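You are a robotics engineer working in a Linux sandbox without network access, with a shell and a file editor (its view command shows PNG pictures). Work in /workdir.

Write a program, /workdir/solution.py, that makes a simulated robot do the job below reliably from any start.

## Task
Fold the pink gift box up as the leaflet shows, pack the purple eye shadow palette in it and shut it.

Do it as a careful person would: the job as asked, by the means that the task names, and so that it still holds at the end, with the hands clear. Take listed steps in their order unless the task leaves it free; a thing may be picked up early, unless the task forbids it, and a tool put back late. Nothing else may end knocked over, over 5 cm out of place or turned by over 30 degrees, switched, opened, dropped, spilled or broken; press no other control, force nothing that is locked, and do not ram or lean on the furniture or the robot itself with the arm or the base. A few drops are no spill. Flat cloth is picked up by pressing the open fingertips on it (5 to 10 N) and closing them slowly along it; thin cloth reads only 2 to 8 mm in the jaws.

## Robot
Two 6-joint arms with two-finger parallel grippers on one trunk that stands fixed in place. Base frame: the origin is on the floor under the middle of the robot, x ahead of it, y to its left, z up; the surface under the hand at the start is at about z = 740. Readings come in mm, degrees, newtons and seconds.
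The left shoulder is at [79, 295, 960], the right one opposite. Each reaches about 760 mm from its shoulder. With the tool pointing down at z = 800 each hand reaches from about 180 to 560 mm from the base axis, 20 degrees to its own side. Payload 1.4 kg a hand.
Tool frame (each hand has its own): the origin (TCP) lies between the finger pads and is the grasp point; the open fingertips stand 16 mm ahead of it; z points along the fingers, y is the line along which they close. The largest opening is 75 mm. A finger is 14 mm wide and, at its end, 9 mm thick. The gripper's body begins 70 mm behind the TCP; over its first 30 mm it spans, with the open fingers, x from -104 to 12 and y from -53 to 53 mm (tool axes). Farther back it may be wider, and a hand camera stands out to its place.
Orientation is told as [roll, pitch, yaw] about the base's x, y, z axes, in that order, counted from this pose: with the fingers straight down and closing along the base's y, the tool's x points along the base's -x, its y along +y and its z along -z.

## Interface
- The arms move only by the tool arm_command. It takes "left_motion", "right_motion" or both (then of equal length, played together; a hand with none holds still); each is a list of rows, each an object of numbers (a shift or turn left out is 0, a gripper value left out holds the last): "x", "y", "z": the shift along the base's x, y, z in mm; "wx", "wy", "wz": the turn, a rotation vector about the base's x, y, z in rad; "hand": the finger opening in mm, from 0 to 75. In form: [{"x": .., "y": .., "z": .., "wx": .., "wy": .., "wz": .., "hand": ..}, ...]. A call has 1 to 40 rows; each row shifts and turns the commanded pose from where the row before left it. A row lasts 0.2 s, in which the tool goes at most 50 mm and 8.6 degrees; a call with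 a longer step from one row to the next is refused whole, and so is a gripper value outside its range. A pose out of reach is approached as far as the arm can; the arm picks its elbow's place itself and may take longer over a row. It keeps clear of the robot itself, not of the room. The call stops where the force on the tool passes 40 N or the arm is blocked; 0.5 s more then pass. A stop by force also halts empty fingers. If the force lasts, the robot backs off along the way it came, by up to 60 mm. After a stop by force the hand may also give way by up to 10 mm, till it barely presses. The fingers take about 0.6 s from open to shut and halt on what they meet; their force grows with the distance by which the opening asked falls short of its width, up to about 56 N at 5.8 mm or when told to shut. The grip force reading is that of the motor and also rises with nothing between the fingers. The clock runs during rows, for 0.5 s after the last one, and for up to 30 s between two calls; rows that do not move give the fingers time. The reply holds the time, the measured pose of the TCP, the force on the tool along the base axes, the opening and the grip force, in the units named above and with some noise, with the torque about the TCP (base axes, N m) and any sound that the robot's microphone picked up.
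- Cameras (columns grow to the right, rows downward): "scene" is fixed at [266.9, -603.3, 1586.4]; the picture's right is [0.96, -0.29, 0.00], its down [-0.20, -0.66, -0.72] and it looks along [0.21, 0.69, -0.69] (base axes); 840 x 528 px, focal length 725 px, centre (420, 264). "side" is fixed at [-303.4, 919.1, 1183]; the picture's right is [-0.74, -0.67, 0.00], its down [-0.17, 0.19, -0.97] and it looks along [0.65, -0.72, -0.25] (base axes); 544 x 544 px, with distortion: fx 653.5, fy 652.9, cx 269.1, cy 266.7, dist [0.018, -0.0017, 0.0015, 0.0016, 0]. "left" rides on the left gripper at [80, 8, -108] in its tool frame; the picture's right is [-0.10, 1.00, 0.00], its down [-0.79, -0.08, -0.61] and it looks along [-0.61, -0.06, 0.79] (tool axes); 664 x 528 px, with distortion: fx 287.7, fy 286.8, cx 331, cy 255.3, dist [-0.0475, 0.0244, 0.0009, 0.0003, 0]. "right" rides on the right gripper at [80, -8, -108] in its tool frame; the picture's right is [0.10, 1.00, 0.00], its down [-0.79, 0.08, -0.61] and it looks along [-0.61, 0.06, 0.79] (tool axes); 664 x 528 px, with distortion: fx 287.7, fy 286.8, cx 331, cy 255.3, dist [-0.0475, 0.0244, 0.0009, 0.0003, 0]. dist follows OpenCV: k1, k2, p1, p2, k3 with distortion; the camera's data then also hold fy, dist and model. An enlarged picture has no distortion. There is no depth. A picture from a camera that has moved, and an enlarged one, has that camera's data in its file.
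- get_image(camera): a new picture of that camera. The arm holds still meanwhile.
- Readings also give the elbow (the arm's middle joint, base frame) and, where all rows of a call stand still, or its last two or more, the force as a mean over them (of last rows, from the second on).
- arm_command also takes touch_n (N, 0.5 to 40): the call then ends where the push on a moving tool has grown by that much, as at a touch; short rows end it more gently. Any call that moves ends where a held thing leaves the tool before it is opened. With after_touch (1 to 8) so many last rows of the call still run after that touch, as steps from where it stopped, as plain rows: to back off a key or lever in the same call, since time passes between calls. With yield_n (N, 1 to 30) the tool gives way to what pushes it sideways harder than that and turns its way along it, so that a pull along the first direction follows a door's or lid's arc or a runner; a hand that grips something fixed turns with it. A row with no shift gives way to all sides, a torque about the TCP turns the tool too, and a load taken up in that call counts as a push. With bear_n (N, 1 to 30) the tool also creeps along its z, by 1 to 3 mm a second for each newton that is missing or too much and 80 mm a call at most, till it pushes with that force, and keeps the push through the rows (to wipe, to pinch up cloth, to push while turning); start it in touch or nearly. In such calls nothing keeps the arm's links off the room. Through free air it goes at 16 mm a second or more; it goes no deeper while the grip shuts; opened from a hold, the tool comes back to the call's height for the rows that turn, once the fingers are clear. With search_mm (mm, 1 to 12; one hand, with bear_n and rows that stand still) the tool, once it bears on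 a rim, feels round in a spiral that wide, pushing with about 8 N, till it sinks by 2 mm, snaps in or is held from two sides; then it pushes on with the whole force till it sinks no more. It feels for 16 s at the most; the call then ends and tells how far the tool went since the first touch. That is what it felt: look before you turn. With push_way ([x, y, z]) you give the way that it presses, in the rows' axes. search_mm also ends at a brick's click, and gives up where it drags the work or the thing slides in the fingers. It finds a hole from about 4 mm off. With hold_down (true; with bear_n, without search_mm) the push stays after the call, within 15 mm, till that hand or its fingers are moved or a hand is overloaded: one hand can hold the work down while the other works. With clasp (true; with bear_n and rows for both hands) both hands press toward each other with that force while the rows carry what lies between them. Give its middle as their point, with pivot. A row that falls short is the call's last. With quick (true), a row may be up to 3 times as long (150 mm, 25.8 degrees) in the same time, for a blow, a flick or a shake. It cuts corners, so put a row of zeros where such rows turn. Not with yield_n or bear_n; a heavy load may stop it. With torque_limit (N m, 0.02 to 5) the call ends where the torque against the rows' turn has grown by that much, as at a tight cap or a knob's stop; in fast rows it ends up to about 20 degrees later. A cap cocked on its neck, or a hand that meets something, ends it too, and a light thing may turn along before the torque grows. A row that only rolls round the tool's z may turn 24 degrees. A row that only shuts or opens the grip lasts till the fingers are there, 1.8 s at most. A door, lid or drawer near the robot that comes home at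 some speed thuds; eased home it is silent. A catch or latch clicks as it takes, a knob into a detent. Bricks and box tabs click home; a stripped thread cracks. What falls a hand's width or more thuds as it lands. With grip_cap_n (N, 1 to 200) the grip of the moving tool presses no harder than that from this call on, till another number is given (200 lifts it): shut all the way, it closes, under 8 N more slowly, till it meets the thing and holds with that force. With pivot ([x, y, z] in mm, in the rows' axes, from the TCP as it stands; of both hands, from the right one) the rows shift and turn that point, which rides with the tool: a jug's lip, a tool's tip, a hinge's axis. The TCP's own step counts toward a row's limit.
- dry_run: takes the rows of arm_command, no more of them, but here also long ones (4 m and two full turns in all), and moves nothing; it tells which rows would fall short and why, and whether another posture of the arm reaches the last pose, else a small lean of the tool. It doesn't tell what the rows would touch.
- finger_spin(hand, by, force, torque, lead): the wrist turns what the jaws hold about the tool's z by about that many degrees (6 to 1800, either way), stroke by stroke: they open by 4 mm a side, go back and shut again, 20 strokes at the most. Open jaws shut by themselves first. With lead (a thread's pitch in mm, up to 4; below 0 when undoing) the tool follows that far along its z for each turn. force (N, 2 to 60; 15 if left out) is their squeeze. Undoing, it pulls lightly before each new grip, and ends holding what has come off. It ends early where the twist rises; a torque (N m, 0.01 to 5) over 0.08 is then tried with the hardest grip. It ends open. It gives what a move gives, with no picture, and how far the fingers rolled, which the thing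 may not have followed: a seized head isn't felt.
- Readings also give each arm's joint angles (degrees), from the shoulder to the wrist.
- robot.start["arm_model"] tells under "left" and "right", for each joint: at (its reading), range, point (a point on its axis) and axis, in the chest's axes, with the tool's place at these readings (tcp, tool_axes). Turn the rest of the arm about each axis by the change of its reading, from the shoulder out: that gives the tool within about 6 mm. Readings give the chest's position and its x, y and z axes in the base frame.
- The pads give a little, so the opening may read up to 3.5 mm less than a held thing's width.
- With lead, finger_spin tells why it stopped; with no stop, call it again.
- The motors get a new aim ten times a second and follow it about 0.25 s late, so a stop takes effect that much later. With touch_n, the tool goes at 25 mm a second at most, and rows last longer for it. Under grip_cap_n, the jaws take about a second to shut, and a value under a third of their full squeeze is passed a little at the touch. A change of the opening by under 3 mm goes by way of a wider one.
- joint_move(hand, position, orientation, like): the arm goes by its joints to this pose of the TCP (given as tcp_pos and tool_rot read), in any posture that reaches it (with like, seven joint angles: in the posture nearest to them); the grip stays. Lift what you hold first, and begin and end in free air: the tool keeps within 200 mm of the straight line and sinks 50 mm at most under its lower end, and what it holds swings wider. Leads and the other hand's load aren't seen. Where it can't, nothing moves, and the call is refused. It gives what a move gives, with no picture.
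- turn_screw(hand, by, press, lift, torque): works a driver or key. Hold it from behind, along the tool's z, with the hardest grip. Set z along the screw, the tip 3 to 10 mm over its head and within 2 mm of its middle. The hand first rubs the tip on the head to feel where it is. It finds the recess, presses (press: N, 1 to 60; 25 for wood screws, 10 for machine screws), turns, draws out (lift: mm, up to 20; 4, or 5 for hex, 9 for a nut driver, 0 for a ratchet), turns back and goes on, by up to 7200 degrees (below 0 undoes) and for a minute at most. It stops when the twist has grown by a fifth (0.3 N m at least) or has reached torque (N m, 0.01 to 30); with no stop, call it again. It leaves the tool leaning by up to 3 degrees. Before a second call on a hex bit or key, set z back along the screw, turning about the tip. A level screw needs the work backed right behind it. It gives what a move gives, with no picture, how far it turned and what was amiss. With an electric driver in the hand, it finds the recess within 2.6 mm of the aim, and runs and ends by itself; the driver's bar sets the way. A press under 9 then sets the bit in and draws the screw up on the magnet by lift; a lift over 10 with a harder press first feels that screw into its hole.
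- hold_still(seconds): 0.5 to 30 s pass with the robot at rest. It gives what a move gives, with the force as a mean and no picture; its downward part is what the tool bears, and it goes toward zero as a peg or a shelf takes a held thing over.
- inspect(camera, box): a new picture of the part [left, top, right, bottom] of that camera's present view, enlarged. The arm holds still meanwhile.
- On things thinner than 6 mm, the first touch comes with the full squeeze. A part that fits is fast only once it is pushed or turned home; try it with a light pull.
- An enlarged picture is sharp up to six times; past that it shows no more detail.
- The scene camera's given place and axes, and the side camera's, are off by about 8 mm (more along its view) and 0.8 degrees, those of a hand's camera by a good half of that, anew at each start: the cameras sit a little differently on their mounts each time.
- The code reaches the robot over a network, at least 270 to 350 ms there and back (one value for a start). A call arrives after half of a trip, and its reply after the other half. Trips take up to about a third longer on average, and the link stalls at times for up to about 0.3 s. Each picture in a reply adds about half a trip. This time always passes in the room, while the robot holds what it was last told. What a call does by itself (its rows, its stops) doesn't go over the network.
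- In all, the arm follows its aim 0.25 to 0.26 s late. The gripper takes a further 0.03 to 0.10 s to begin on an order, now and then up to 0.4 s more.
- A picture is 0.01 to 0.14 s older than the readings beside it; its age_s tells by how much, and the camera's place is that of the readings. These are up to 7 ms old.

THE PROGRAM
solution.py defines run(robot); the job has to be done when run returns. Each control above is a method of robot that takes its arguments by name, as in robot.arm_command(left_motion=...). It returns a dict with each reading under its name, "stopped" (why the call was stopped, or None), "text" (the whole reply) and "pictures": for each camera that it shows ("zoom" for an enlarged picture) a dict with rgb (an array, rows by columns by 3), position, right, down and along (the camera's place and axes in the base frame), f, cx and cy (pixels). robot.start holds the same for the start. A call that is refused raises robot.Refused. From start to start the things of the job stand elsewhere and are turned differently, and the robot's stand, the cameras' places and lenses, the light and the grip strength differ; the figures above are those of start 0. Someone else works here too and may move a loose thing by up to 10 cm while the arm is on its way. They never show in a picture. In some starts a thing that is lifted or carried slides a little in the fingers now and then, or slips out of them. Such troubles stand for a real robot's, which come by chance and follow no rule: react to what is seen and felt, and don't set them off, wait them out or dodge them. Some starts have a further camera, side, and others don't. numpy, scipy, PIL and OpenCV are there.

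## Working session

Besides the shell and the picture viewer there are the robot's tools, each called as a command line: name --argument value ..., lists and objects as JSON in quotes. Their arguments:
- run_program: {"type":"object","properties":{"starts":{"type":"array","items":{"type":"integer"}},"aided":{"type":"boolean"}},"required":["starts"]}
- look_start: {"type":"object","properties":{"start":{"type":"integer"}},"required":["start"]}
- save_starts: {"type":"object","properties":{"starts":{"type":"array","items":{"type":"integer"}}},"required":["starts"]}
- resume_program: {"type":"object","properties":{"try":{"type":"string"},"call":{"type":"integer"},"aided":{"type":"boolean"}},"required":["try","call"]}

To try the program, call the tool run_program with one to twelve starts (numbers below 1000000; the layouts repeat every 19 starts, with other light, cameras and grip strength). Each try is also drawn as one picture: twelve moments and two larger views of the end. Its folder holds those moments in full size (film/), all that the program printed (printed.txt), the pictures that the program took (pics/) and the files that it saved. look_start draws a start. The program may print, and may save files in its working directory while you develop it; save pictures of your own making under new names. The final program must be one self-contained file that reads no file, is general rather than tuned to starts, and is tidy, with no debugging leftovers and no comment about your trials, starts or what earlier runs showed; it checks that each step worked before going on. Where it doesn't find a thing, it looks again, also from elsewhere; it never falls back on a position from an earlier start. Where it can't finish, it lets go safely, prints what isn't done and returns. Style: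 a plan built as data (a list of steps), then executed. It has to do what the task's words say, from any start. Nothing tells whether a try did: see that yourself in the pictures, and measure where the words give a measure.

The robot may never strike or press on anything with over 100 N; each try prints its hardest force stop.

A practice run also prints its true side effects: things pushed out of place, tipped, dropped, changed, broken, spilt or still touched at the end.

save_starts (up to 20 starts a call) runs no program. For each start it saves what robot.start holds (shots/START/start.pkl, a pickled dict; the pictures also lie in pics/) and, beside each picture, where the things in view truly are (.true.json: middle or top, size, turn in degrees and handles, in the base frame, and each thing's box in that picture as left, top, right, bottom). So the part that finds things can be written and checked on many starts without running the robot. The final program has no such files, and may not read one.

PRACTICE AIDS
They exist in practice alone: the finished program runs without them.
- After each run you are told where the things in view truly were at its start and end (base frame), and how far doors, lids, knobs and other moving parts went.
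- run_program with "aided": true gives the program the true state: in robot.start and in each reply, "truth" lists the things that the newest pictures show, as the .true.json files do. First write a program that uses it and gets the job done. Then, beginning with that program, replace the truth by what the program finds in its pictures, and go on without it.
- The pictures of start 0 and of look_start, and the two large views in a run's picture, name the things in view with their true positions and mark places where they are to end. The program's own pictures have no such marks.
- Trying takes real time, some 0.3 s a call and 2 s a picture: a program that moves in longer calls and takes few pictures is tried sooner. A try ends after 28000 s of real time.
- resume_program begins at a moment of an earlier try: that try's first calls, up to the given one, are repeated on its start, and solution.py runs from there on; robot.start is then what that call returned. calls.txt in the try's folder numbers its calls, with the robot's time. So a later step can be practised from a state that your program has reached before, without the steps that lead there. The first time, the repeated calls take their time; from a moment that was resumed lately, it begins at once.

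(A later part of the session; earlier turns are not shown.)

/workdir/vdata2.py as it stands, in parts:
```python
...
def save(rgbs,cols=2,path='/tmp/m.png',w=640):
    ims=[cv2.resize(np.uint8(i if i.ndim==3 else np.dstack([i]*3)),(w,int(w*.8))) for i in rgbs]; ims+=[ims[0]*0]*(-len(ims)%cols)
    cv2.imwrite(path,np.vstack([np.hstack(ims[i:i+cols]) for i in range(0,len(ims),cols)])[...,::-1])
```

```bash
cd /workdir && cat skills.py
```

```text
from hands import *

Flap = namedtuple("Flap", "crease outward width")
FLAPS = {"sideR": Flap((76.5, 0), 0, 43), "sideL": Flap((-76.5, 0), 180, 43),
         "wingR": Flap((72, 163), 0, 35), "wingL": Flap((-72, 163), 180, 35),
         "flap": Flap((0, 202.5), 90, 34.2), "inner": Flap((0, -103), -90, 44),
         "front": Flap((0, -56.6), -90, 43.1), "back": Flap((0, 56.6), 90, 42.8)}
FRONT, STRIP, BACK, LID = 43.1, 6.6, 42.8, 103.1
FINGER, SPREAD = 8, 44
FACE = CARD / 2
FOR_SIDES, FOR_FRONT_EARS = vec(382, 113, 45), vec(336, 46, 19)
FOR_BACK_EARS, FOR_LID = vec(370, 108, -13), vec(376, 50, -5)


def ray(angle):
    """The direction of a panel that is turned up by this angle, in its crease's frame."""
    return vec(cosd(angle), 0, sind(angle))


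class Folder(Hands):
    """The ways of bending the card. Each works in the frame of a crease: x outward, y along it, z up."""

    def hinge(self, name):
        return self.eyes.base() @ shift(*FLAPS[name].crease, FACE) @ rz(FLAPS[name].outward)

    def fold(self, name, to):
        """Bends a side, a wing or the flap further, in the way that its present angle allows."""
        self.eyes.moved.add(name)
        rest = max(0, self.eyes.angles[name])
        if rest < 33:
            self.prise(name, rest)
        else:
            self.crease(name, rest, to)

    def prise(self, name, rest, span=76, most_tilt=48, start=38, end=90, speed=35, hand="left"):
        """One fingertip stands on the card while the other takes the flap's edge and rolls it up."""
        arm, H, width = self.arms[hand], self.hinge(name), FLAPS[name].width
        edge, lift = width * cosd(rest), max(width * sind(rest) - 1, 0)
        anchor, level, error, wide = edge - span, -2.3, 0, span - 1
        G = self.best_roll(hand, [H @ shift(anchor + 30, 0, z) @ ry(-t) for z, t in ((FACE, 0), (20, min(42, most_tilt)))])

        def stand(tilt, opening, z=FACE, x=None):
            return H @ shift(anchor if x is None else x, 0, z) @ ry(-tilt - error) @ shift(FINGER + opening / 2) @ G

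        def press(T, force, at, hold_back=0, **options):
            return Way(T, H[:3, :3] @ vec(-hold_back, 0, -force), at=apply(H, (anchor + at, 0, FACE)), **options)

        def hook(angle, x):
            corner = width * ray(angle) - FACE * ray(angle + 90) - (x, 0, FACE)
            tilt = min(most_tilt, heading(corner[::2]) - np.degrees(np.arcsin(lift / np.linalg.norm(corner))))
            return tilt, corner @ ray(tilt) - FINGER

        most_tilt = next((t for t in range(most_tilt, 20, -3) if arm.margin(stand(t, 45, x=anchor + 5), 18 * PRESS) > 2), 20)
        self.travel(hand, stand(level, wide, 12 + lift), wide)
        self.must(**{hand: [Way(stand(level, wide, 1), speed=30), press(stand(level, wide, 1), 12, 32)]})
        error = np.clip(np.degrees(np.arcsin(H[:3, 0] @ arm.pose()[:3, 2])) - level, -3, 3)
        apart, near = stand(level, wide), stand(level, span - FINGER)
        self.go(hand, press(apart, 16, 12), press(apart, 16, 12, opening=0), press(near, 16, 9, time=1.2), cap=7)
        least = max(0, round(hook(end, edge - FINGER - arm.width)[1] - 8)) if name == "flap" and rest > 5 else 0
        for _ in range(2):
            if self.go(hand, press(near, 23, 6, 3), press(near, 23, 6, 3, opening=least, time=0.4), cap=15 if rest < 5 else 12):
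                break
        self.show("shut", hand, H, name)
        if arm.width < span - 24:
            raise Trouble("the fingers missed the edge")
        anchor = edge - FINGER - arm.width
        stroke = [hook(angle, anchor) for angle in (np.linspace(3, start, 4) if rest < 5 else np.linspace(rest + 3, end, 6))]
        self.go(hand, *[press(stand(t, w), min(22, 11 / sind(max(t, 5))), 2, 3, speed=speed) for t, w in stroke])
        self.show("roll", hand, H, name)
        T = arm.pose()
        self.go(hand, Way(arm.goal, arm.push, opening=75), Way(T, speed=100), cap=200)
        self.fly(hand, Way(shift(z=25) @ T, speed=100), Way(stand(0, 75, 55, -25), speed=100))

    def crease(self, name, rest, to, hand="left"):
        """One fingertip stands on the card while the other draws the half-raised flap over toward it."""
        H, width = self.hinge(name), FLAPS[name].width
        anchor = max(-50, width * cosd(rest) - 76)
        G = self.best_roll(hand, [H @ shift(anchor + 30, 0, FACE) @ ry(-tilt) for tilt in (0, 20)])

        def draw(angle, clear=0, time=0):
            tilt = np.interp(angle - min(rest, 65), (0, 35), (3, 20))
            foot = -FACE * ray(angle + 90) - (anchor, 0, FACE)
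            contact = min(width, -(foot @ ray(tilt + 90)) / (ray(angle) @ ray(tilt + 90)))
            opening = min(75, max((foot + r * ray(angle)) @ ray(tilt) for r in (contact, width)) - FINGER + clear)
            at = apply(H, (anchor + 2 + np.interp(angle, (90, 160), (0, 0.25)) * (opening + 6), 0, FACE))
            T = H @ shift(anchor, 0, FACE) @ ry(-tilt) @ shift(FINGER + opening / 2) @ G
            push = H[:3, :3] @ vec(-1, 0, -np.interp(angle, (50, 75), (20, 15)))
            return Way(T, push, opening=round(opening), at=at, time=time)

        start, back = draw(rest, 14), 0.58 * to
        self.travel(hand, shift(z=width + 8) @ start.T, start.opening)
        self.must(20, **{hand: [Way(start.T, speed=50), start]})
        self.must(**{hand: [start, draw(rest, time=1)] + [draw(angle, time=0.8) for angle in np.linspace(rest, to, 7)[1:]]})
        self.show("over", hand, H, name)
        self.body.wait(8)
        self.go(hand, *[draw(angle, time=0.4) for angle in np.linspace(to, back, 4)[1:]], draw(back, 12, 0.4))
        self.go(hand, Way(draw(back, 12).T, speed=100))
        self.fly(hand, Way(draw(back, 12).T @ shift(z=-48), speed=100))

    def turn_ear(self, name, to):
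        """Pinches an ear and turns it in with the wrist, while the other hand holds the blank down."""
        self.eyes.moved.add(name)
        at_back, side = name.startswith("b"), 1 if name.endswith("R") else -1
        hand, holder, end = ("left", "right", 1) if at_back else ("right", "left", -1)
        B, rest, back = self.eyes.base(), self.eyes.angles[name] + 2, 0.58 * to + 3
        H = B @ shift(side * 76.5, end * 53.2, FACE) @ ry(side * 3)
        leaning = shift(*B[:3, 0] * side * 32 * sind(87 - self.eyes.angles["side" + name[-1]]))

        def grip(angle, roll, z=19):
            return H @ rz(end * (90 + side * angle)) @ shift(52 if roll and at_back else 42, 0, z) @ rz(roll) @ DOWN

        roll = max((0, 180), key=lambda r: min(self.arms[hand].margin(grip(angle, r)) for angle in np.linspace(rest, to, 9)))
        K = self.hover(holder, (25, 150), 20) if holder == "left" else self.hover(holder, (0, -120), -20)
        self.travel(hand, leaning @ grip(rest, roll, 58), 36)
        self.body.settle(hand, 2)
        self.pinch(hand, leaning @ grip(rest, roll), 36)
        self.show("pinch", hand, B, name, "side" + name[-1])
        turn = [Way(grip(angle, roll), speed=100) for angle in np.linspace(rest + 18, to, 9)]
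        self.must(**{holder: [Way(K, speed=40), Way(K, 12 * PRESS)],
                     hand: [Way(leaning @ grip(rest, roll), time=1.2), Way(grip(rest, roll))] + turn})
        self.show("bent", hand, B, name, "side" + name[-1])
        self.body.wait(7)
        self.go(hand, *[Way(grip(angle, roll), speed=100) for angle in np.linspace(to - 10, back, 5)])
        self.body.free(**{holder: [Way(K, speed=100), Way(shift(z=10) @ K)],
                          hand: [Way(grip(back, roll), opening=26, time=0.6), Way(grip(back, roll, 58), speed=100)]})

    def lift_inner(self):
        """Lifts the inner wall's edge off the table, far enough for a finger to get under it."""
        self.eyes.moved.add("inner")
        self.prise("inner", max(0, self.eyes.curl()), span=73, most_tilt=27, start=48, end=52, speed=30)

    def shovel(self, to=72, hand="right", holder="left"):
        """One fingertip goes under the lifted inner wall and raises the whole front."""
        self.eyes.moved |= {"front", "inner"}
        H, curl, hold, rest = self.hinge("front"), self.eyes.curl(), vec(0, 0, -20), 0.575 * (to - 13)
        R, G = H[:3, :3], self.best_roll(hand, [H @ shift(x, 0, z) @ ry(50) for x, z in ((100, 10), (0, 70))])

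        def tip(x, z, push=(0, 0, 0), time=0):
            return Way(H @ shift(x, 0, z) @ ry(50) @ shift(-27) @ G, push, time=time)

        def arc(wall, strain):
            inner = wall + curl + 0.6 * strain
            x, _, z = FRONT * ray(wall) + STRIP * ray(wall + 0.3 * strain) + 18 * ray(inner) - FACE * ray(inner + 90)
            force = 11.6 * strain / np.interp(inner, (35, 50, 130), (85, 67, 63))
            return tip(x, max(z, 5), R @ ray(wall + 90 + 0.4 * (inner - wall)) * force, 0.6)

        K = self.hover(holder, (0, 2), 25)
        self.travel(hand, tip(106, 14).T, 54)
        self.body.settle(hand, 1.5)
        self.must(**{holder: [Way(K, speed=40), Way(K, hold)], hand: [tip(103, 4.6, (0, 0, -2))]})
        lifting = [tip(76, 4.6, R @ vec(-1, 0, -1), 0.8)] + [arc(a, min(a, 0.425 * a + 7.5)) for a in np.linspace(8, to, 9)]
        self.must(**{hand: lifting, holder: self.resisting(K, lifting)})
        self.show("up", hand, H, "inner", "fearL", "fearR")
        self.body.wait(5)
        self.must(**{hand: [arc(a, a - rest) for a in np.linspace(to, rest, 4)[1:]], holder: [Way(K, hold, time=1.8)]})
        self.body.free(**{hand: [Way(shift(*R @ vec(45, 0, 8)) @ self.arms[hand].goal, speed=100)],
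                          holder: [Way(K, speed=100), Way(shift(z=10) @ K)]})
        self.eyes.angles.update(front=48, **curled(curl + 4))

    @staticmethod
    def resisting(K, ways):
        """Way points of the hand that holds the base down against these of the other."""
        return [Way(K, vec(0, 0, -20) - way.push[:3] * (0.4, 0.4, 0), time=way.time) for way in ways]

    def front_angles(self, front, curl):
        """The front wall's angle and curl; seen end-on they are vague, so near the usual ones these weigh more."""
        seen, usual = vec(self.eyes.angles["front"], self.eyes.curl()), vec(front, curl)
        return usual + 0.25 * (seen - usual) if (np.abs(seen - usual) < (7, 16)).all() else seen

    def nip(self, hand="right"):
        """Pinches the inner wall together with the narrow top strip, and bends the strip's own crease."""
        self.eyes.moved |= {"front", "inner"}
        arm, H, (front, curl) = self.arms[hand], self.hinge("front"), self.front_angles(47.5, 18)
        start, back = front + curl, min(front + 58, 102)
        G = self.best_roll(hand, [H @ shift(35, 0, z) @ ry(90 - a) for a, z in ((start, 30), (100, 15))]) @ shift(8)

        def grip(wall, inner, off=0):
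            return H @ shift(*FRONT * ray(wall)) @ ry(90 - inner) @ shift(z=off + 1) @ G

        def turn(wall, inner, force, speed=60):
            return Way(grip(wall, inner), H[:3, :3] @ vec(0.1, 0, -1) * force, moment=-H[:3, 1] * 20 * force, speed=speed)

        to = next((a for a in range(118, 90, -2) if arm.margin(grip(12, a), turn(12, a, 20).push) > 2), 90)
        self.travel(hand, grip(front, start, 56), 32)
        self.go(hand, Way(grip(front, start, 16)))
        self.body.settle(hand)
        self.pinch(hand, grip(front, start), 32)
        self.show("pinch", hand, H, "inner")
        bend = zip((25, 15, 10, 10), np.linspace(start + 15, to, 4), (16, 20, 20, 20))
        self.must(**{hand: [turn(front - 8, start + 6, 12)] + [turn(*point, 70) for point in bend]})
        self.show("bent %d" % to, hand, H, "inner")
        self.body.wait(5)
        self.go(hand, Way(grip(front - 4, back), PRESS, speed=70), Way(grip(front - 4, back), opening=40, time=0.6))
        self.fly(hand, Way(grip(front, back, 56), speed=100))
        self.eyes.angles.update(front=36, **curled(66))

    def roll(self, wall=85, hand="right", holder="left"):
        """One fingertip backs the front wall, the other curls the inner wall over, and they close on both."""
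        self.eyes.moved |= {"front", "inner"}
        H, start = self.hinge("front"), min(100, self.front_angles(38, 64)[1])
        R, top = H[:3, :3], curled(start)["top"]
        G = self.best_roll(hand, [H @ shift(x, 0, z) @ ry(tilt) for x, z, tilt in ((50, 40, 50), (0, 15, 0))])

        def tips(upper, tilt, opening, on_upper=np.zeros(3), on_lower=np.zeros(3), time=0.5):
            push = np.r_[R @ (on_upper + on_lower), R @ np.cross(ray(180 - tilt) * opening / 2, on_upper - on_lower)]
            return Way(H @ shift(*upper) @ ry(tilt) @ shift(opening / 2) @ G, push, opening=round(opening), time=time)

        def backing(angle):
            return 29 * ray(angle) - FACE * ray(angle + 90)

        def raising(angle, moment):
            share = np.interp(angle, (74, 85), (0, 0.8))
            forces = ray(angle + start + 90) * (1 - share) * moment / 55, vec(-1, 0, -0.2) * share * moment / 29
            return tips(backing(angle) + 40 * ray(128), 52, 40, *forces, time=0.7)

        def curling(curl):
            strip = np.interp(curl - start, (0, 45), (top, 88))
            upper = FRONT * ray(wall) + STRIP * ray(wall + strip) + 26 * ray(wall + curl) - FACE * ray(wall + curl + 90)
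            apart = upper - backing(wall)
            tilt = max(4, heading((-apart[0], apart[2])))
            opening = apart @ ray(wall + 90) / cosd(tilt - 90 + wall)
            on_upper = ray(wall + curl + 90) * min(1, (curl - start) / 50) * 230 / 26
            support = max(0, 190 + np.cross(upper, on_upper)[1]) / ((upper - opening * ray(180 - tilt)) @ ray(wall))
            on_lower = support * (ray(wall + 90) - ray(wall) * np.interp(curl, (95, 120), (0.2, 0.55)))
            return tips(upper, tilt, opening, on_upper, on_lower)

        def down(force):
            return Way(H @ shift(-12, 0, 8) @ G, force * PRESS[:3], moment=-H[:3, 1] * 20 * force, opening=30, time=1.4)

        self.travel(hand, tips(vec(72, 0, 25) + 40 * ray(128), 52, 40).T, 40)
        self.body.settle(hand, 1.5)
        K = self.hover(holder, (0, 2), 25)
        self.must(200, **{holder: [Way(K, speed=40), Way(K, 20 * PRESS)]})
        up = [Way(tips(vec(44, 0, 24) + 40 * ray(128), 52, 40).T, time=0.8), raising(64, 70), raising(74, 135), raising(wall, 190)]
        for ways in (up, [curling(curl) for curl in np.linspace(start + 8, 112, 5)]):
            self.must(**{hand: ways, holder: self.resisting(K, ways)})
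            self.show("curl", hand, H, "inner", "fearL", "fearR", "sideL", "sideR")
        self.go(holder, Way(K, speed=100))
        self.fly(holder, Way(K @ shift(z=-50)), Way(shift(*R @ vec(-80, 0, 0)) @ K @ shift(z=-50), speed=150))
        self.go(hand, down(8))
        self.show("curl", hand, H, "inner", "fearL", "fearR", "sideL", "sideR")
        for force in (12, 17):
            if (inv(H) @ self.arms[hand].pose())[2, 3] > 20:
                self.go(hand, down(force))
                self.show("harder", hand, H, "inner", "fearL", "fearR", "sideL", "sideR")
        self.clinch(hand, H, G)

    def clinch(self, hand, H, G):
< truncated lines 249-269 >
..."right"):
        """Presses on top of the rolled front wall, which clicks its tabs home."""
        self.eyes.moved |= {"front", "inner"}
        H = self.hinge("front")
        T = H @ shift(-5, 0, 45) @ self.best_roll(hand, [H @ shift(z=45)])
        self.travel(hand, shift(z=15) @ T, 0)
        self.body.settle(hand)
        self.go(hand, Way(T, speed=40), Way(T, 23 * PRESS, time=2.4))
        self.show("press", hand, H, "inner")
        self.go(hand, Way(T, speed=100))
        self.fly(hand, Way(shift(z=35) @ T))

    def raise_lid(self, hand="left", holder="right"):
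        """Pinches the standing flap and swings the lid, with the back wall, up by it."""
        self.eyes.moved |= {"back", "flap"}
        H, flap = self.hinge("back"), self.eyes.angles["flap"]

        def on_flap(back, flap, off=14):
            return H @ ry(-back) @ shift(BACK + LID) @ ry(90 - flap) @ shift(z=off)

        def swing(back, moment):
            T = on_flap(back, flap - min(10, back / 6)) @ G
            return Way(T, H[:3, :3] @ ray(back + 90) * moment / (BACK + LID), speed=80)

        G = self.best_roll(hand, [on_flap(0, flap), on_flap(55, flap - 10)])
        to = next((a for a in range(55, 34, -3) if self.arms[hand].margin(swing(a, 200).T, swing(a, 200).push) > 3), 34)
        start, rest = max(0, self.eyes.angles["back"]), 0.52 * to
        self.travel(hand, on_flap(start, flap, 55) @ G, 40)
        self.pinch(hand, on_flap(start, flap) @ G, 40)
        K = self.hover(holder, (0, 0), -26)
        self.must(**{holder: [Way(K, speed=40), Way(K, 14 * PRESS)]})
        self.must(**{hand: [swing(a, 200) for a in np.linspace(start + 8, to, 6)]})
        self.show("up %d" % to, hand, H, "back", "lid", "flap")
        self.body.wait(3)
        self.must(**{hand: [swing(a, 0) for a in np.linspace(to, rest, 4)[1:]] + [Way(on_flap(rest, flap) @ G, opening=40, time=0.6)]})
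        self.body.free(**{hand: [Way(on_flap(rest, flap, 50) @ G, speed=100)],
                          holder: [Way(K, speed=100), Way(K @ shift(z=-50), speed=100)]})

    def lid_pusher(self, hand, opening):
        """Makes way points of fingertips on the outside of the lid: the upper one leads, then both lie flat on it."""
        H = self.hinge("back")
        G = self.best_roll(hand, [H @ shift(x, 0, z) @ ry(tilt) for x, z, tilt in ((150, 40, 45), (20, 110, 45), (-40, 45, 0))])

        def push(back, lid, spot, force=0, drag=0, clear=0, at=None, **options):
            slope = back + lid
            hinge = BACK * ray(back) - (FACE + clear) * ray(slope + 90)
            T = H @ shift(*hinge + spot * ray(slope)) @ ry(min(180 - slope, 45)) @ shift(FINGER + opening / 2) @ G
            force = H[:3, :3] @ (ray(slope + 90) - drag * ray(slope)) * force
            return Way(T, force, at=apply(H, hinge + (at or spot) * ray(slope)), opening=opening, **options)

        return push

    def stand_back(self, hand="left", holder="right"):
        """Pushes the lid from behind till the back wall stands upright, while the other hand holds the base."""
        self.eyes.moved |= {"back", "flap"}
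        push, start, lid = self.lid_pusher(hand, 0), self.eyes.angles["back"], self.eyes.angles["lid"]

        def spot(back):
            return np.interp(back, (45, 85), (92, 70))

        behind = push(start, lid, spot(start), clear=15).T
        self.travel(hand, behind @ shift(z=-25), 0)
        K = self.hover(holder, (0, 0), -26)
        self.must(**{holder: [Way(K, speed=40), Way(K, 14 * PRESS)], hand: [Way(behind)]})
        up = [push(a, lid, spot(a), min(220, 6 * (a - start)) / (43 + spot(a)), 0.3, time=0.6) for a in np.linspace(start, 90, 7)]
        self.must(**{hand: up + [push(90, lid + 8, spot(90), 2.5, 0.3, time=0.6)]})
        self.show("upright", hand, self.hinge("back"), "back", "lid", "flap")
        self.body.wait(8)
        away = push(50, lid, spot(50), clear=15)
        self.must(**{hand: [push(a, lid, spot(a), (a - 50) / 25, time=0.6) for a in (80, 65, 50)] + [away]})
        self.body.free(**{hand: [Way(away.T @ shift(z=-25), speed=100)],
                          holder: [Way(K, speed=100), Way(K @ shift(z=-50), speed=100)]})

    def shut_lid(self, hand="left"):
        """Lays open fingertips flat on the lid and presses it level, once its flap is inside the box."""
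        self.eyes.moved |= {"back", "lid"}
        push, back, lid = self.lid_pusher(hand, SPREAD), self.eyes.angles["back"], self.eyes.angles["lid"]

        def iron(slope, force, moment, forward, time=0.8):
            return push(90, 90 - slope, 67, force, (sind(slope) - forward / force) / cosd(slope), at=moment / force, time=time)

        if back + lid < 155:
            self.tuck(hand, push, iron)
        else:
            self.travel(hand, push(90, min(90, back + lid - 90), 67, clear=15).T, SPREAD)
        self.go(hand, iron(3, 12, 550, 1), iron(0, 15, 760, 0))
        self.body.wait(2)
        self.show("held", "lid", self.hinge("back"))
        self.go(hand, push(90, 90, 67, speed=100))
        self.fly(hand, push(90, 90, 67, clear=45))

    def tuck(self, hand, push, iron, up=27, bent=110):
        """One hand lowers the lid; the other first keeps the box from sliding and then tucks the flap in."""
        H, other, (back, lid, flap) = self.hinge("back"), OTHER[hand], map(self.eyes.angles.get, ("back", "lid", "flap"))
        R, G = H[:3, :3], self.best_roll(other, [H @ shift(-121, 0, 5) @ ry(-45), H @ shift(-110, 0, 70) @ ry(-24)])
        stop, behind = H @ shift(-121, 0, 4.2) @ ry(-45) @ G, push(back, lid, 67, clear=15).T

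        def on_flap(slope, flap, force, clear=0, spot=26, **options):
            way = 180 - slope + flap
            point = BACK * ray(90) + LID * ray(180 - slope) + spot * ray(way) - (FACE + clear) * ray(way + 90)
            return Way(H @ shift(*point) @ ry(-24) @ shift(-FINGER) @ G, R @ ray(-12) * force, **options)

        self.travel(other, shift(*R @ vec(-6, 0, 10)) @ stop, 0)
        self.body.settle(other)
        self.travel(hand, behind @ shift(z=-35), SPREAD)
        self.must(**{other: [Way(stop, speed=40), Way(stop, 14 * PRESS)], hand: [Way(behind)]})
        self.show("stop", "lid", H)
        ways = [push(a, lid, 67, min(200, 4.5 * (a - back)) / 110, 0.45, time=0.7) for a in np.linspace(back, 90, 4)[1:]]
        for slope, *load in ((76, 3.8, 255, 3.3), (60, 3.6, 240, 2.3), (45, 4, 225, 1.8), (35, 6, 220, 2)):
            ways += [iron(slope, *load, 0.9)] * int(slope < 85 - lid)
        self.must(200, **{hand: ways + [iron(up, 10, 220, 2.2, 0.9)]})
        self.show("lower", "lid", H)
        if (inv(H) @ self.arms[hand].pose())[2, 3] < 51:
            raise Trouble("a fingertip slid off the lid")
        self.go(other, Way(stop, speed=100))
        ready = on_flap(up, flap, 0, 12)
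        around = shift(*R @ vec(-35, 0, 25)) @ stop, shift(*R @ vec(-28, 0, 12)) @ ready.T
        self.fly(other, *[Way(T, speed=120) for T in around], ready)
        self.body.settle(other)
        self.show("ready", "lid", H)
        force = 4.2 * (bent - min(flap, 70)) / 26
        stroke = list(zip(np.linspace(flap, bent, 4), np.linspace(0, force, 4)))
        self.must(**{other: [on_flap(up, a, f, time=0.7) for a, f in stroke], hand: [iron(up, 10, 170, 2.2 + f / 2, 0.7) for _, f in stroke]})
        self.show("tuck", "lid", H)
        for _ in range(3):
            lag = R[:, 0] @ gap(self.arms[other].pose(), self.arms[other].goal)[:3]
            if lag < 1.5:
                break
            force += min(2.5, lag / 2)
            self.must(**{other: [on_flap(up, bent, force, time=0.6)], hand: [iron(up, 10, 170, 2.2 + force / 2, 0.6)]})
            self.show("more", "lid", H)
        for extra in (0.5, 2.5, 4.5):
            self.must(**{other: [on_flap(slope, bent, force + extra, spot=spot, time=0.8) for slope, spot in ((22, 26), (17, 21))],
                         hand: [iron(slope, 10, 240, 2.2 + force / 2) for slope in (21, 14.5)]})
            self.show("sink", "lid", H)
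            if heading(-(R.T @ self.arms[hand].pose()[:3, 2])[::-2]) < 17:
                break
        else:
            raise Trouble("the flap did not go in")
        out = [on_flap(17, bent, force, spot=9, time=0.8), on_flap(17, bent - 8, 0, spot=9, time=0.8), on_flap(17, bent - 8, 0, 15, 1, time=0.6)]
        self.must(**{other: out, hand: [iron(13, 10, 280, 2.2 + force / 2), iron(11, 10, 330, 2), iron(9, 10, 380, 1.5, 0.6)]})
        self.show("in", "lid", H)
        self.go(other, Way(shift(*R @ vec(-45, 0, 10)) @ self.arms[other].goal, speed=100))

    def repose(self, goal):
        """Pinches a standing side and slides the box toward a place, as far as one wrist can."""
        turn, (start, end) = wrap(goal[2] - self.eyes.box[2]), (apply(flat(p), MIDDLE) for p in (self.eyes.box, goal))
        moves, options = [shift(*start + u * (end - start)) @ rz(u * turn) @ shift(*-start) for u in np.linspace(0, 1, 21)], []
        for name, (hand, arm), roll in product(("sideL", "sideR"), self.arms.items(), (90, -90)):
            rest, path = self.eyes.angles[name], []
            G = self.hinge(name) @ ry(90 - min(90, rest + 4)) @ shift(z=24) @ rz(roll) @ DOWN
            if rest < 50 or arm.margin(G @ shift(z=-40)) < 4:
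                continue
            for T in (shift(z=3) @ move @ G for move in moves):
                if min(arm.margin(T), arm.margin(T @ shift(z=-40))) < 4 or path and abs(arm.solve(T)[5] - arm.solve(path[-1])[5]) > 60:
                    break
                path.append(T)
            options += [(n + min(map(arm.margin, path[:n])) / 100, hand, G, path[:n]) for n in range(len(path), 2, -5)]
        for _, hand, G, path in sorted(options, key=first, reverse=True):
            self.give_way(OTHER[hand])
            if self.can_pass(hand, G @ shift(z=-35), G, *path[::3], path[-1], path[-1] @ shift(z=-40)):
                break
        else:
            raise Trouble("no hand can move the box")
        self.travel(hand, G @ shift(z=-35), 40)
        self.pinch(hand, G, 40)
        B, T = moves[len(path) - 1] @ self.eyes.base(), shift(z=-3) @ path[-1]
        self.must(**{hand: [Way(P, speed=100) for P in path]})
        self.eyes.box = vec(*B[:2, 3], heading(B[:2, 0]))
        self.body.settle(hand, 2)
        self.go(hand, Way(T, time=0.4), Way(T, opening=40, time=0.6))
        self.fly(hand, Way(T @ shift(z=-40), speed=100))

    def palette_grips(self, place, goal, most_lean=30, spare=3):
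        """The right hand's poses for taking the palette at one place and leaving it at another, the most upright first."""
        arm = self.arms["right"]
        for lean, roll, turn in product((0, 10, -10, 20, -18, 30), (0, 180), (0, 180)):
            G = rz(roll) @ shift(z=4 + abs(lean) / 8) @ ry(-lean) @ DOWN
            ends = flat(place) @ G, flat(goal) @ rz(turn) @ G
            if abs(lean) <= most_lean and min(arm.margin(shift(z=z) @ T) for T in ends for z in (0, 60)) > spare:
                yield ends

    def can_carry(self, place, goal, most_lean, spare=3):
        return any(self.palette_grips(place, goal, most_lean, spare))

    def reach_palette(self, goal, hand="right"):
        """The open hand comes to stand over the palette and looks at it; returns the poses for taking and leaving it, if any."""
        for _ in range(3):
            place = self.eyes.palette
            for take, leave in self.palette_grips(place, goal):
                if all(self.can_pass(hand, shift(z=45) @ T, T) for T in (take, leave)):
                    break
            else:
                return None
            self.travel(hand, shift(z=50) @ take, 75)
            seen = self.eyes.palette_below(hand)
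            self.show("palette", None if seen is None else (seen - place).round(1))
            if seen is None:
                break
            moved, self.eyes.palette = vec(*(seen - place)[:2], wrap(2 * (seen - place)[2]) / 2), seen
            if np.linalg.norm(moved[:2]) < 9 and abs(moved[2]) < 8:
                return flat(place + moved) @ inv(flat(place)) @ take, leave
        raise Trouble("the palette is not where it was")

    def free_palette(self):
        """Slides the palette over bare table to the nearest place where the fingers can take it."""
        now, paths = self.eyes.palette, np.array(list(product(range(-160, 161, 20), range(-160, 161, 20), [0])), float)
        for path in sorted(paths[np.linalg.norm(paths, axis=1) > 30], key=np.linalg.norm):
            room = min(self.eyes.room_for(now + path / 2), self.eyes.room_for(now + path), self.eyes.finger_room(now + path) - 15)
            if room > 0 and self.can_carry(now + path, FOR_LID, 30, 8):
                ahead = np.clip(apply(rz(-now[2]), path), (-28, -10, PALETTE[2]), (28, 10, PALETTE[2]))
                self.show("free", now, path)
                return self.pull(*self.reach_over(["right"], [apply(flat(now), ahead)], path))
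        raise Trouble("there is no place to slide the palette to")

    def move_palette(self, goal, floor=0):
        """Carries the palette to a place and says so; where the fingers cannot take it, only slides it to where they can."""
        grips = self.reach_palette(goal)
        if grips is None or self.eyes.finger_room(self.eyes.palette) < 4:
            self.free_palette()
            return False
        self.carry(grips[0], shift(z=floor) @ grips[1])
        return True

    def centre_palette(self, hand="right"):
        """Says whether a palette that slipped into the box lies clear of the wings and the flap; if not, slides it to the middle."""
        grips = self.reach_palette(self.eyes.box)
        x, y, _ = apply(inv(self.eyes.base()) @ flat(self.eyes.palette), PALETTE_CORNERS).T
        clear = np.abs(x).max() < 67 and -40 < y.min() and y.max() < 54
        if grips and not clear:
            T = shift(z=PALETTE[2] - 2) @ grips[0]
            self.go(hand, Way(shift(z=25) @ T, opening=0, time=1))
            self.pull(hand, T, apply(rz(self.eyes.box[2]), (-x.mean(), 4 - y.mean(), 0)))
        return clear

    def carry(self, take, leave, hand="right"):
        """Picks the palette up across its width and lays it down elsewhere, or back if the way is barred."""
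        arm = self.arms[hand]
        self.go(hand, Way(shift(z=30) @ take))
        self.body.settle(hand)
        self.must(25, **{hand: [Way(take), Way(take, opening=0, time=1)]})
        self.show("grip", hand, flat(self.eyes.palette))
        for T in (leave, take):
            if not 48 < arm.width < 58:
                raise Trouble("the fingers do not hold the palette")
            with suppress(Trouble, self.body.robot.Refused):
                self.travel(hand, shift(z=55) @ T, height=TABLE + 62)
                break
        self.body.settle(hand)
        self.go(hand, Way(T, speed=40))
        self.show("down", hand, T)
        self.go(hand, Way(T, opening=66, time=0.8), cap=200)
        self.fly(hand, Way(shift(z=60) @ T, speed=80))
        self.show("left")
```

```bash
cd /workdir && python - <<'E'
from PIL import Image
import glob
fs=sorted(glob.glob('runs/002_start0/pics/*.png'))+sorted(glob.glob('runs/003_start1/pics/*.png'))+sorted(glob.glob('runs/004_start9/pics/*.png'))
for f in fs: print(f, Image.open(f).size)
W=420
ims=[Image.open(f).convert('RGB') for f in fs[:18]]
cols=4; rows=(len(ims)+cols-1)//cols
M=Image.new('RGB',(cols*W,rows*340))
for i,im in enumerate(ims):
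    im.thumbnail((W,340)); M.paste(im,((i%cols)*W,(i//cols)*340))
M.save('/tmp/m.png')
E
```

```text
runs/002_start0/pics/001_zoom.png (840, 528)
runs/002_start0/pics/002_zoom.png (840, 528)
runs/002_start0/pics/003_zoom.png (840, 528)
runs/002_start0/pics/004_zoom.png (840, 528)
runs/002_start0/pics/006_zoom.png (840, 528)
runs/002_start0/pics/008_zoom.png (664, 524)
```

View /tmp/m.png

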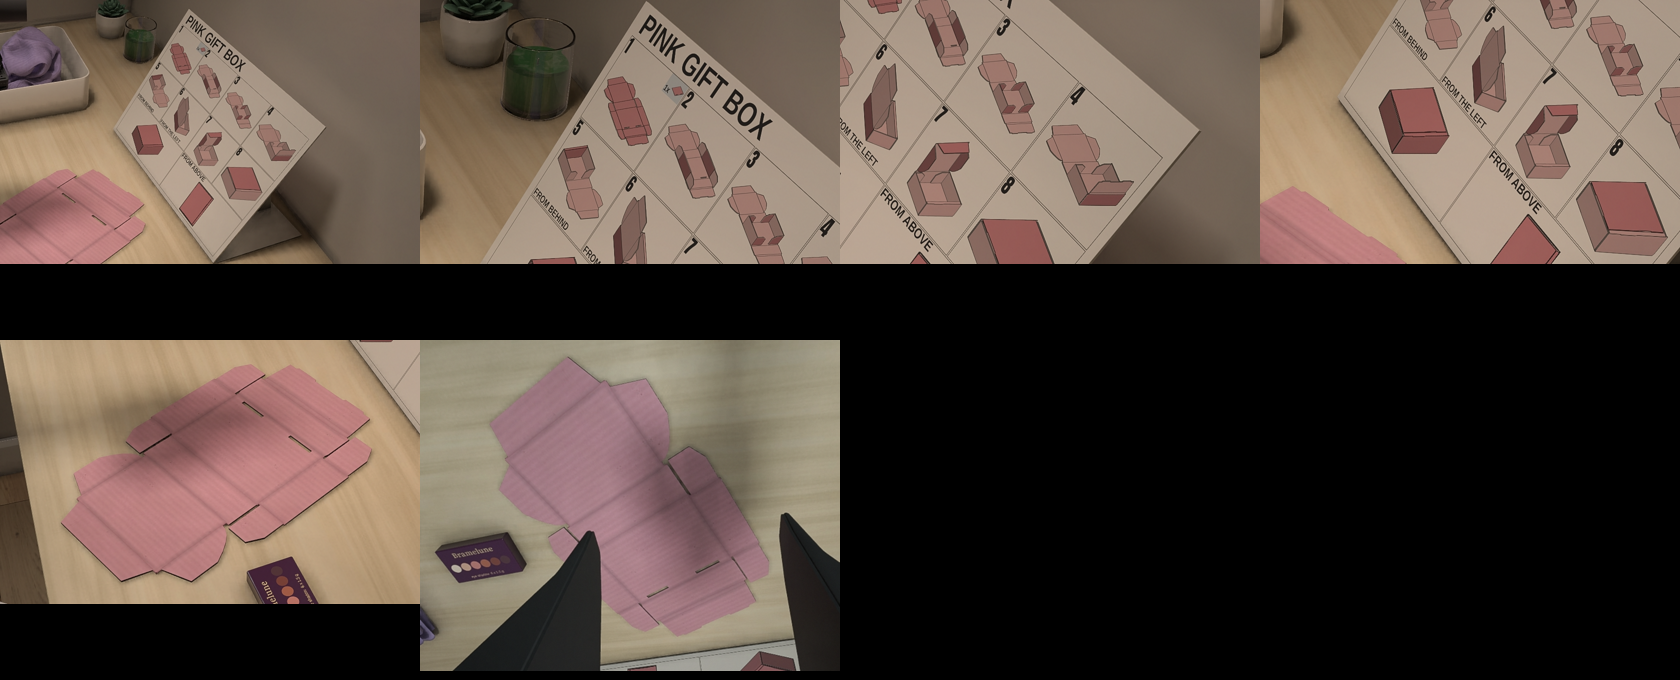

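```bash
cd /workdir && mkdir -p old/v2 && cp core.py vis.py track.py see.py hands.py skills.py job.py old/v2/ && cat core.py
```

```text
from collections import namedtuple
from contextlib import suppress
from itertools import product

import cv2
import numpy as np
from scipy.optimize import least_squares
from scipy.spatial.transform import Rotation

HANDS = ("left", "right")
TABLE = 740.0
CENTRE = np.array([350.0, 145.0])


def vec(*a):
    return np.array(a, float)


def first(items):
    return items[0]


def sind(deg):
    return np.sin(np.radians(deg))


def cosd(deg):
    return np.cos(np.radians(deg))


def wrap(deg):
    return (deg + 180) % 360 - 180


def ramp(value, low, high):
    return np.clip((value - low) / (high - low), 0, 1)


def shift(x=0.0, y=0.0, z=0.0):
    T = np.eye(4)
    T[:3, 3] = x, y, z
    return T


def _turn(i, j, deg):
    T = np.eye(4)
    c, s = np.cos(np.radians(deg)), np.sin(np.radians(deg))
    T[i, i], T[i, j], T[j, i], T[j, j] = c, -s, s, c
    return T


def rx(deg):
    return _turn(1, 2, deg)


def ry(deg):
    return _turn(2, 0, deg)


def rz(deg):
    return _turn(0, 1, deg)


def twist(x):
    """Pose from a shift (mm) and a rotation vector (degrees)."""
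    T = shift(*x[:3])
    T[:3, :3] = cv2.Rodrigues(np.radians(np.array(x[3:6], float)))[0]
    return T


def untwist(T):
    return np.r_[T[:3, 3], np.degrees(Rotation.from_matrix(T[:3, :3]).as_rotvec())]


def inv(T):
    I = np.eye(4)
    I[:3, :3] = T[:3, :3].T
    I[:3, 3] = -T[:3, :3].T @ T[:3, 3]
    return I


def apply(T, P):
    return np.asarray(P, float) @ T[:3, :3].T + T[:3, 3]


def gap(A, B):
    """Shift and turn, in the common outer frame, that lead from pose A to pose B."""
    return np.r_[B[:3, 3] - A[:3, 3], untwist(B @ inv(A))[3:]]


def blend(A, B, u):
    d = gap(A, B) * u
    T = twist(np.r_[0, 0, 0, d[3:]]) @ A
    T[:3, 3] = A[:3, 3] + d[:3]
    return T


def flat(p):
    """Pose on the table from (x, y, heading)."""
    return shift(p[0], p[1], TABLE) @ rz(p[2])


def heading(v):
    return np.degrees(np.arctan2(v[1], v[0]))


DOWN = ry(180)
TIP = shift(z=16)
PRESS = vec(0, 0, -1, 0, 0, 0)
LINKS = (20.0, 264.0, 252.2, 74.0)
ELBOW_BEND = 13.76
WRIST_TO_TIP = shift(44, 0, 166.3) @ TIP
Q_LOW, Q_HIGH = vec(-148, -88, 18, -88, -88, -118), vec(148, 118, 175, 88, 88, 118)
HAND_BALLS = np.array([(-44, 0, -140, 72), (-26, 0, -70, 50)])
STAND = (170, 895)
STIFFNESS = np.radians(vec(80, 80, 80, 10, 10, 10))
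STICTION = vec(0.1, 0.3, 0.2, 0.2, 0.15, 0.15)
CAL_MEAN = np.r_[np.zeros(18), 0.05, 0.05, 0.15, 0.5, 0.5, 0.5, 0]
CAL_SPREAD = np.r_[2, 2, 2, 4, 3, 4, 4, 4, 7, .5, .5, .5, 10, 10, 5, 1, 1, .5, .01, .08, .1, .2, .2, .01, 3]


class Arm:
    def __init__(self, hand, start):
        self.hand, self.sign = hand, (-1 if hand == "left" else 1)
        self.root = shift(60, -300 * self.sign, 960)
        self.cal = CAL_MEAN.copy()
        along, right = vec(-0.609, 0.06 * self.sign, 0.791), vec(0.0975 * self.sign, 0.995, 0)
        along /= np.linalg.norm(along)
        right -= along * (right @ along)
        right /= np.linalg.norm(right)
        self.mount = shift(80, -8 * self.sign, -124)
        self.mount[:3, :3] = np.array([right, np.cross(along, right), along]).T
        self.read(start)
        self.aim_q = self.q.copy()
        self.bias = np.zeros(6)
        self.drag = np.zeros(6)
        self.goal, self.push = self.pose(), np.zeros(6)
        self.opening, self.lost = self.width, False

    def read(self, reply):
        h, j = self.hand, reply[self.hand + "_joint angles"]
        self.q = vec(self.sign * j[0], j[1], j[3], j[4], self.sign * (j[5] - 90), self.sign * j[6])
        r = reply[h + "_tool_rot"]
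        q = self.solve(shift(*reply[h + "_tcp_pos"]) @ rz(r[2]) @ ry(r[1]) @ rx(r[0]) @ DOWN @ TIP)
        if q is not None and np.abs(q - self.q).max() < 0.5:
            self.q = (self.q + q) / 2
        self.width = reply[h + "_grip_width"]

    def resync(self):
        self.aim_q, self.drag = self.q.copy(), np.zeros(6)
        self.goal, self.push, self.opening, self.lost = self.pose(), np.zeros(6), -9, True

    def trim(self, share):
        """In free air the readings show what the motors aim at: corrects the reckoned aim by a share of its error."""
        self.aim_q = self.aim_q + share * (self.q + self.drag + self.bias - self.aim_q)

    def recalibrate(self, cal):
        q = self.plan(self.goal, self.push)[0]
        self.cal = cal
        self.goal = self.true_pose(q, self.levers(q)[1])

    def chain(self, q):
        steps = (rz(q[0]), shift(LINKS[0]) @ ry(q[1]), shift(z=LINKS[1]) @ ry(q[2] - ELBOW_BEND),
                 shift(z=LINKS[2]) @ ry(q[3] + ELBOW_BEND), shift(z=LINKS[3]) @ rx(q[4]), rz(q[5]), WRIST_TO_TIP)
        frames = [self.root]
        for step in steps:
            frames.append(frames[-1] @ step)
        return np.array(frames[1:])

    def solve(self, T):
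        w = (inv(self.root) @ T @ inv(WRIST_TO_TIP))[:3, 3]
        bearing = heading(w)
        M = (rz(-bearing) @ T)[:3, :3]
        pitch = np.arctan2(M[0, 2], M[2, 2]) % (2 * np.pi)
        r, z = np.hypot(w[0], w[1]) - LINKS[0] - LINKS[3] * np.sin(pitch), w[2] - LINKS[3] * np.cos(pitch)
        c = (r * r + z * z - LINKS[1] ** 2 - LINKS[2] ** 2) / (2 * LINKS[1] * LINKS[2])
        if abs(c) > 1:
            return None
        elbow = np.arccos(c)
        shoulder = np.arctan2(r, z) - np.arctan2(LINKS[2] * np.sin(elbow), LINKS[1] + LINKS[2] * c)
        q = np.degrees(vec(0, shoulder, elbow, pitch - shoulder - elbow, -np.arcsin(M[1, 2]), np.arctan2(M[1, 0], M[1, 1])))
        return q + vec(bearing, 0, ELBOW_BEND, -ELBOW_BEND, 0, 0)

    def levers(self, q):
        """Joint torques (N m) for each newton at the fingertips, and those of the arm's weight."""
        C = self.chain(q)
        P, axes = C[:, :3, 3], C[np.arange(6), :3, [2, 1, 1, 1, 0, 2]]
        centres = np.array([(P[1] + P[2]) / 2, (P[2] + P[3]) / 2, (P[3] + P[4]) / 2, P[4], P[4] + 70 * axes[5]])
        weights = -9.81 * np.triu(np.ones((6, 6)))[:, 1:] * vec(1.2, 1.0, 0.45, 0.4, 0.6)
        arm = (weights[:, :, None] * (centres[None] - P[:6, None])).sum(1)
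        return np.c_[np.cross(axes, P[6] - P[:6]), axes] / 1000, (axes[:, 0] * arm[:, 1] - axes[:, 1] * arm[:, 0]) / 1000

    def _slip(self, cal):
        return self.root @ twist(cal[12:18]) @ inv(self.root)

    def true_pose(self, q, torque, cal=None):
        cal = self.cal if cal is None else cal
        return self._slip(cal) @ self.chain(q + cal[:6] + cal[18:24] * torque)[6] @ shift(z=cal[24])

    def pose(self):
        return self.true_pose(self.q, self.strain())

    def strain(self):
        return self.levers(self.q)[1] - self.load()

    def load(self):
        """Joint torques with which the arm pushes on things."""
        lag = self.aim_q - self.bias - self.q
        return (lag - np.clip(lag, -STICTION, STICTION)) * STIFFNESS

    def camera(self, cal=None):
        cal = self.cal if cal is None else cal
        return shift(z=-cal[24]) @ self.mount @ twist(cal[6:12])

    def plan(self, T, push):
        """Motor angles at which the fingertips truly are at T, and the aim that makes them push so."""
        q = self.solve(inv(self._slip(self.cal)) @ T @ shift(z=-self.cal[24]))
        if q is None:
            return None, None
        J, weight = self.levers(q)
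        q = q - self.cal[:6] - self.cal[18:24] * (weight - J @ push)
        return q, q + J @ push / STIFFNESS

    def margin(self, T, push=np.zeros(6)):
        q = self.plan(T, push)[1]
        if q is None:
            return -99
        x, _, z = apply(T, HAND_BALLS[:, :3]).T
        room = np.hypot(np.maximum(x - STAND[0], 0), np.maximum(z - STAND[1], 0)) - HAND_BALLS[:, 3]
        x, _, z = apply(T, self.mount[:3, 3])
        return min((q - Q_LOW).min(), (Q_HIGH - q).min(), room.min() + 4, max(x - 160, z - 960))

    def row(self, before, after):
        d = gap(self.chain(before)[6] @ inv(TIP), self.chain(after)[6] @ inv(TIP))
        return dict(zip(("x", "y", "z", "wx", "wy", "wz"), map(float, np.r_[d[:3], np.radians(d[3:])])))

    def force(self):
        """Push of the fingertips, from how far the joints lag behind their aim."""
        J = self.levers(self.q)[0][:, :3]
        w = 1 / (STICTION * STIFFNESS + 0.03)
        return np.linalg.lstsq(J * w[:, None], (self.aim_q - self.bias - self.q) * STIFFNESS * w, rcond=None)[0]

    def wrench(self):
        return np.linalg.solve(self.levers(self.q)[0], (self.aim_q - self.bias - self.q) * STIFFNESS)


class Trouble(Exception):
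    pass


class Way:
    """A way point of the fingertips."""
    def __init__(self, T, push=(0, 0, 0), opening=None, speed=60, at=None, moment=(0, 0, 0), time=0):
        lever = np.zeros(3) if at is None else at - T[:3, 3]
        self.push = np.array(push, float) if len(push) == 6 else np.r_[push, np.cross(lever, push) + moment]
        self.T, self.opening, self.speed, self.time = T, opening, speed, time


class Body:
    def __init__(self, robot):
        self.robot = robot
        self.arms = {h: Arm(h, robot.start) for h in HANDS}
        self.reply = robot.start
        self.clicks = 0

    def take(self, reply):
        self.reply = reply
        self.clicks += str(reply.get("heard")).count("click")
        for arm in self.arms.values():
            arm.read(reply)

    def _track(self, arm, ways):
        out, T, push, opening = [], arm.goal, arm.push, None
        for way in ways:
            d = gap(T, way.T)
            n = int(np.ceil(max(1, np.linalg.norm(d[:3]) / (0.2 * way.speed), np.linalg.norm(d[3:]) / min(7, 0.07 * way.speed),
                                np.linalg.norm((way.push - push)[:3]) / 2.5, way.time / 0.2) - 1e-6))
            for u in np.arange(1, n + 1) / n:
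                width = way.opening if opening is None or way.opening is None else opening + u * (way.opening - opening)
                out.append((blend(T, way.T, u), push + u * (way.push - push), width))
            T, push, opening = way.T, way.push, way.opening
        return out

    def _rows(self, arm, track):
        rows, states = [], []
        last_q, aim, drag, opening = arm.plan(arm.goal, arm.push)[0], arm.aim_q, arm.drag, arm.opening
        for T, push, width in track:
            q, want = arm.plan(T, push)
            if q is None or (want < Q_LOW - 2).any() or (want > Q_HIGH - 1).any():
                raise Trouble("the %s arm cannot reach %s" % (arm.hand, T[:3, 3].round()))
            drag = np.clip(drag + (q - last_q), -STICTION, STICTION)
            want = want + drag + arm.bias
            row = arm.row(aim, want)
            if width is not None and (abs(width - opening) >= 3 or (width in (0, 75) and width != opening)):
                row["hand"] = opening = float(np.clip(width, 0, 75))
            rows.append(row)
            states.append((T, push, opening, want, drag))
            last_q, aim = q, want
        return rows, states

    def move(self, cap=None, **ways):
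        options = {} if cap is None else {"grip_cap_n": cap}
        tracks = {h: self._track(self.arms[h], w) for h, w in ways.items()}
        n = max(map(len, tracks.values()))
        plans = {h: self._rows(self.arms[h], t + t[-1:] * (n - len(t))) for h, t in tracks.items()}
        for i in range(0, n, 40):
            self.take(self.robot.arm_command(**{h + "_motion": rows[i:i + 40] for h, (rows, _) in plans.items()}, **options))
            for h, (_, states) in plans.items():
                arm = self.arms[h]
                arm.goal, arm.push, arm.opening, arm.aim_q, arm.drag = states[min(i + 40, n) - 1]
            if self.reply["stopped"] or "short" in self.reply["text"]:
                for h in HANDS if self.reply["stopped"] else plans:
                    self.arms[h].resync()
                return False
        return True

    def allows(self, hand, ways):
        """Whether the arm can pass these way points without meeting the robot itself."""
        arm = self.arms[hand]
        aims = [arm.aim_q] + [arm.plan(way.T, way.push)[1] for way in ways]
        if any(q is None for q in aims):
            return False
        return "short" not in self.robot.dry_run(**{hand + "_motion": list(map(arm.row, aims, aims[1:]))[:40]})["text"]

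    def wait(self, seconds):
        self.take(self.robot.hold_still(seconds=seconds))

    def free(self, cap=None, **ways):
        """A move that ends in free air, where an arm that was stopped finds its aim again."""
        done = self.move(cap, **ways)
        for h in ways:
            arm = self.arms[h]
            if done and arm.lost:
                arm.trim(1)
                arm.goal, arm.lost = arm.pose(), False
        return done

    def settle(self, hand, within=1.0, tries=3):
        """In free air: bring the fingertips to their goal in spite of the joints' friction."""
        arm = self.arms[hand]
        for _ in range(tries):
            if np.linalg.norm(gap(arm.pose(), arm.goal)[:3]) < within:
                break
            miss = arm.plan(arm.goal, arm.push)[0] - arm.q
            keep, arm.bias = arm.bias, arm.bias + miss
            self.move(**{hand: [Way(arm.goal, arm.push)]})
            arm.bias = keep
```

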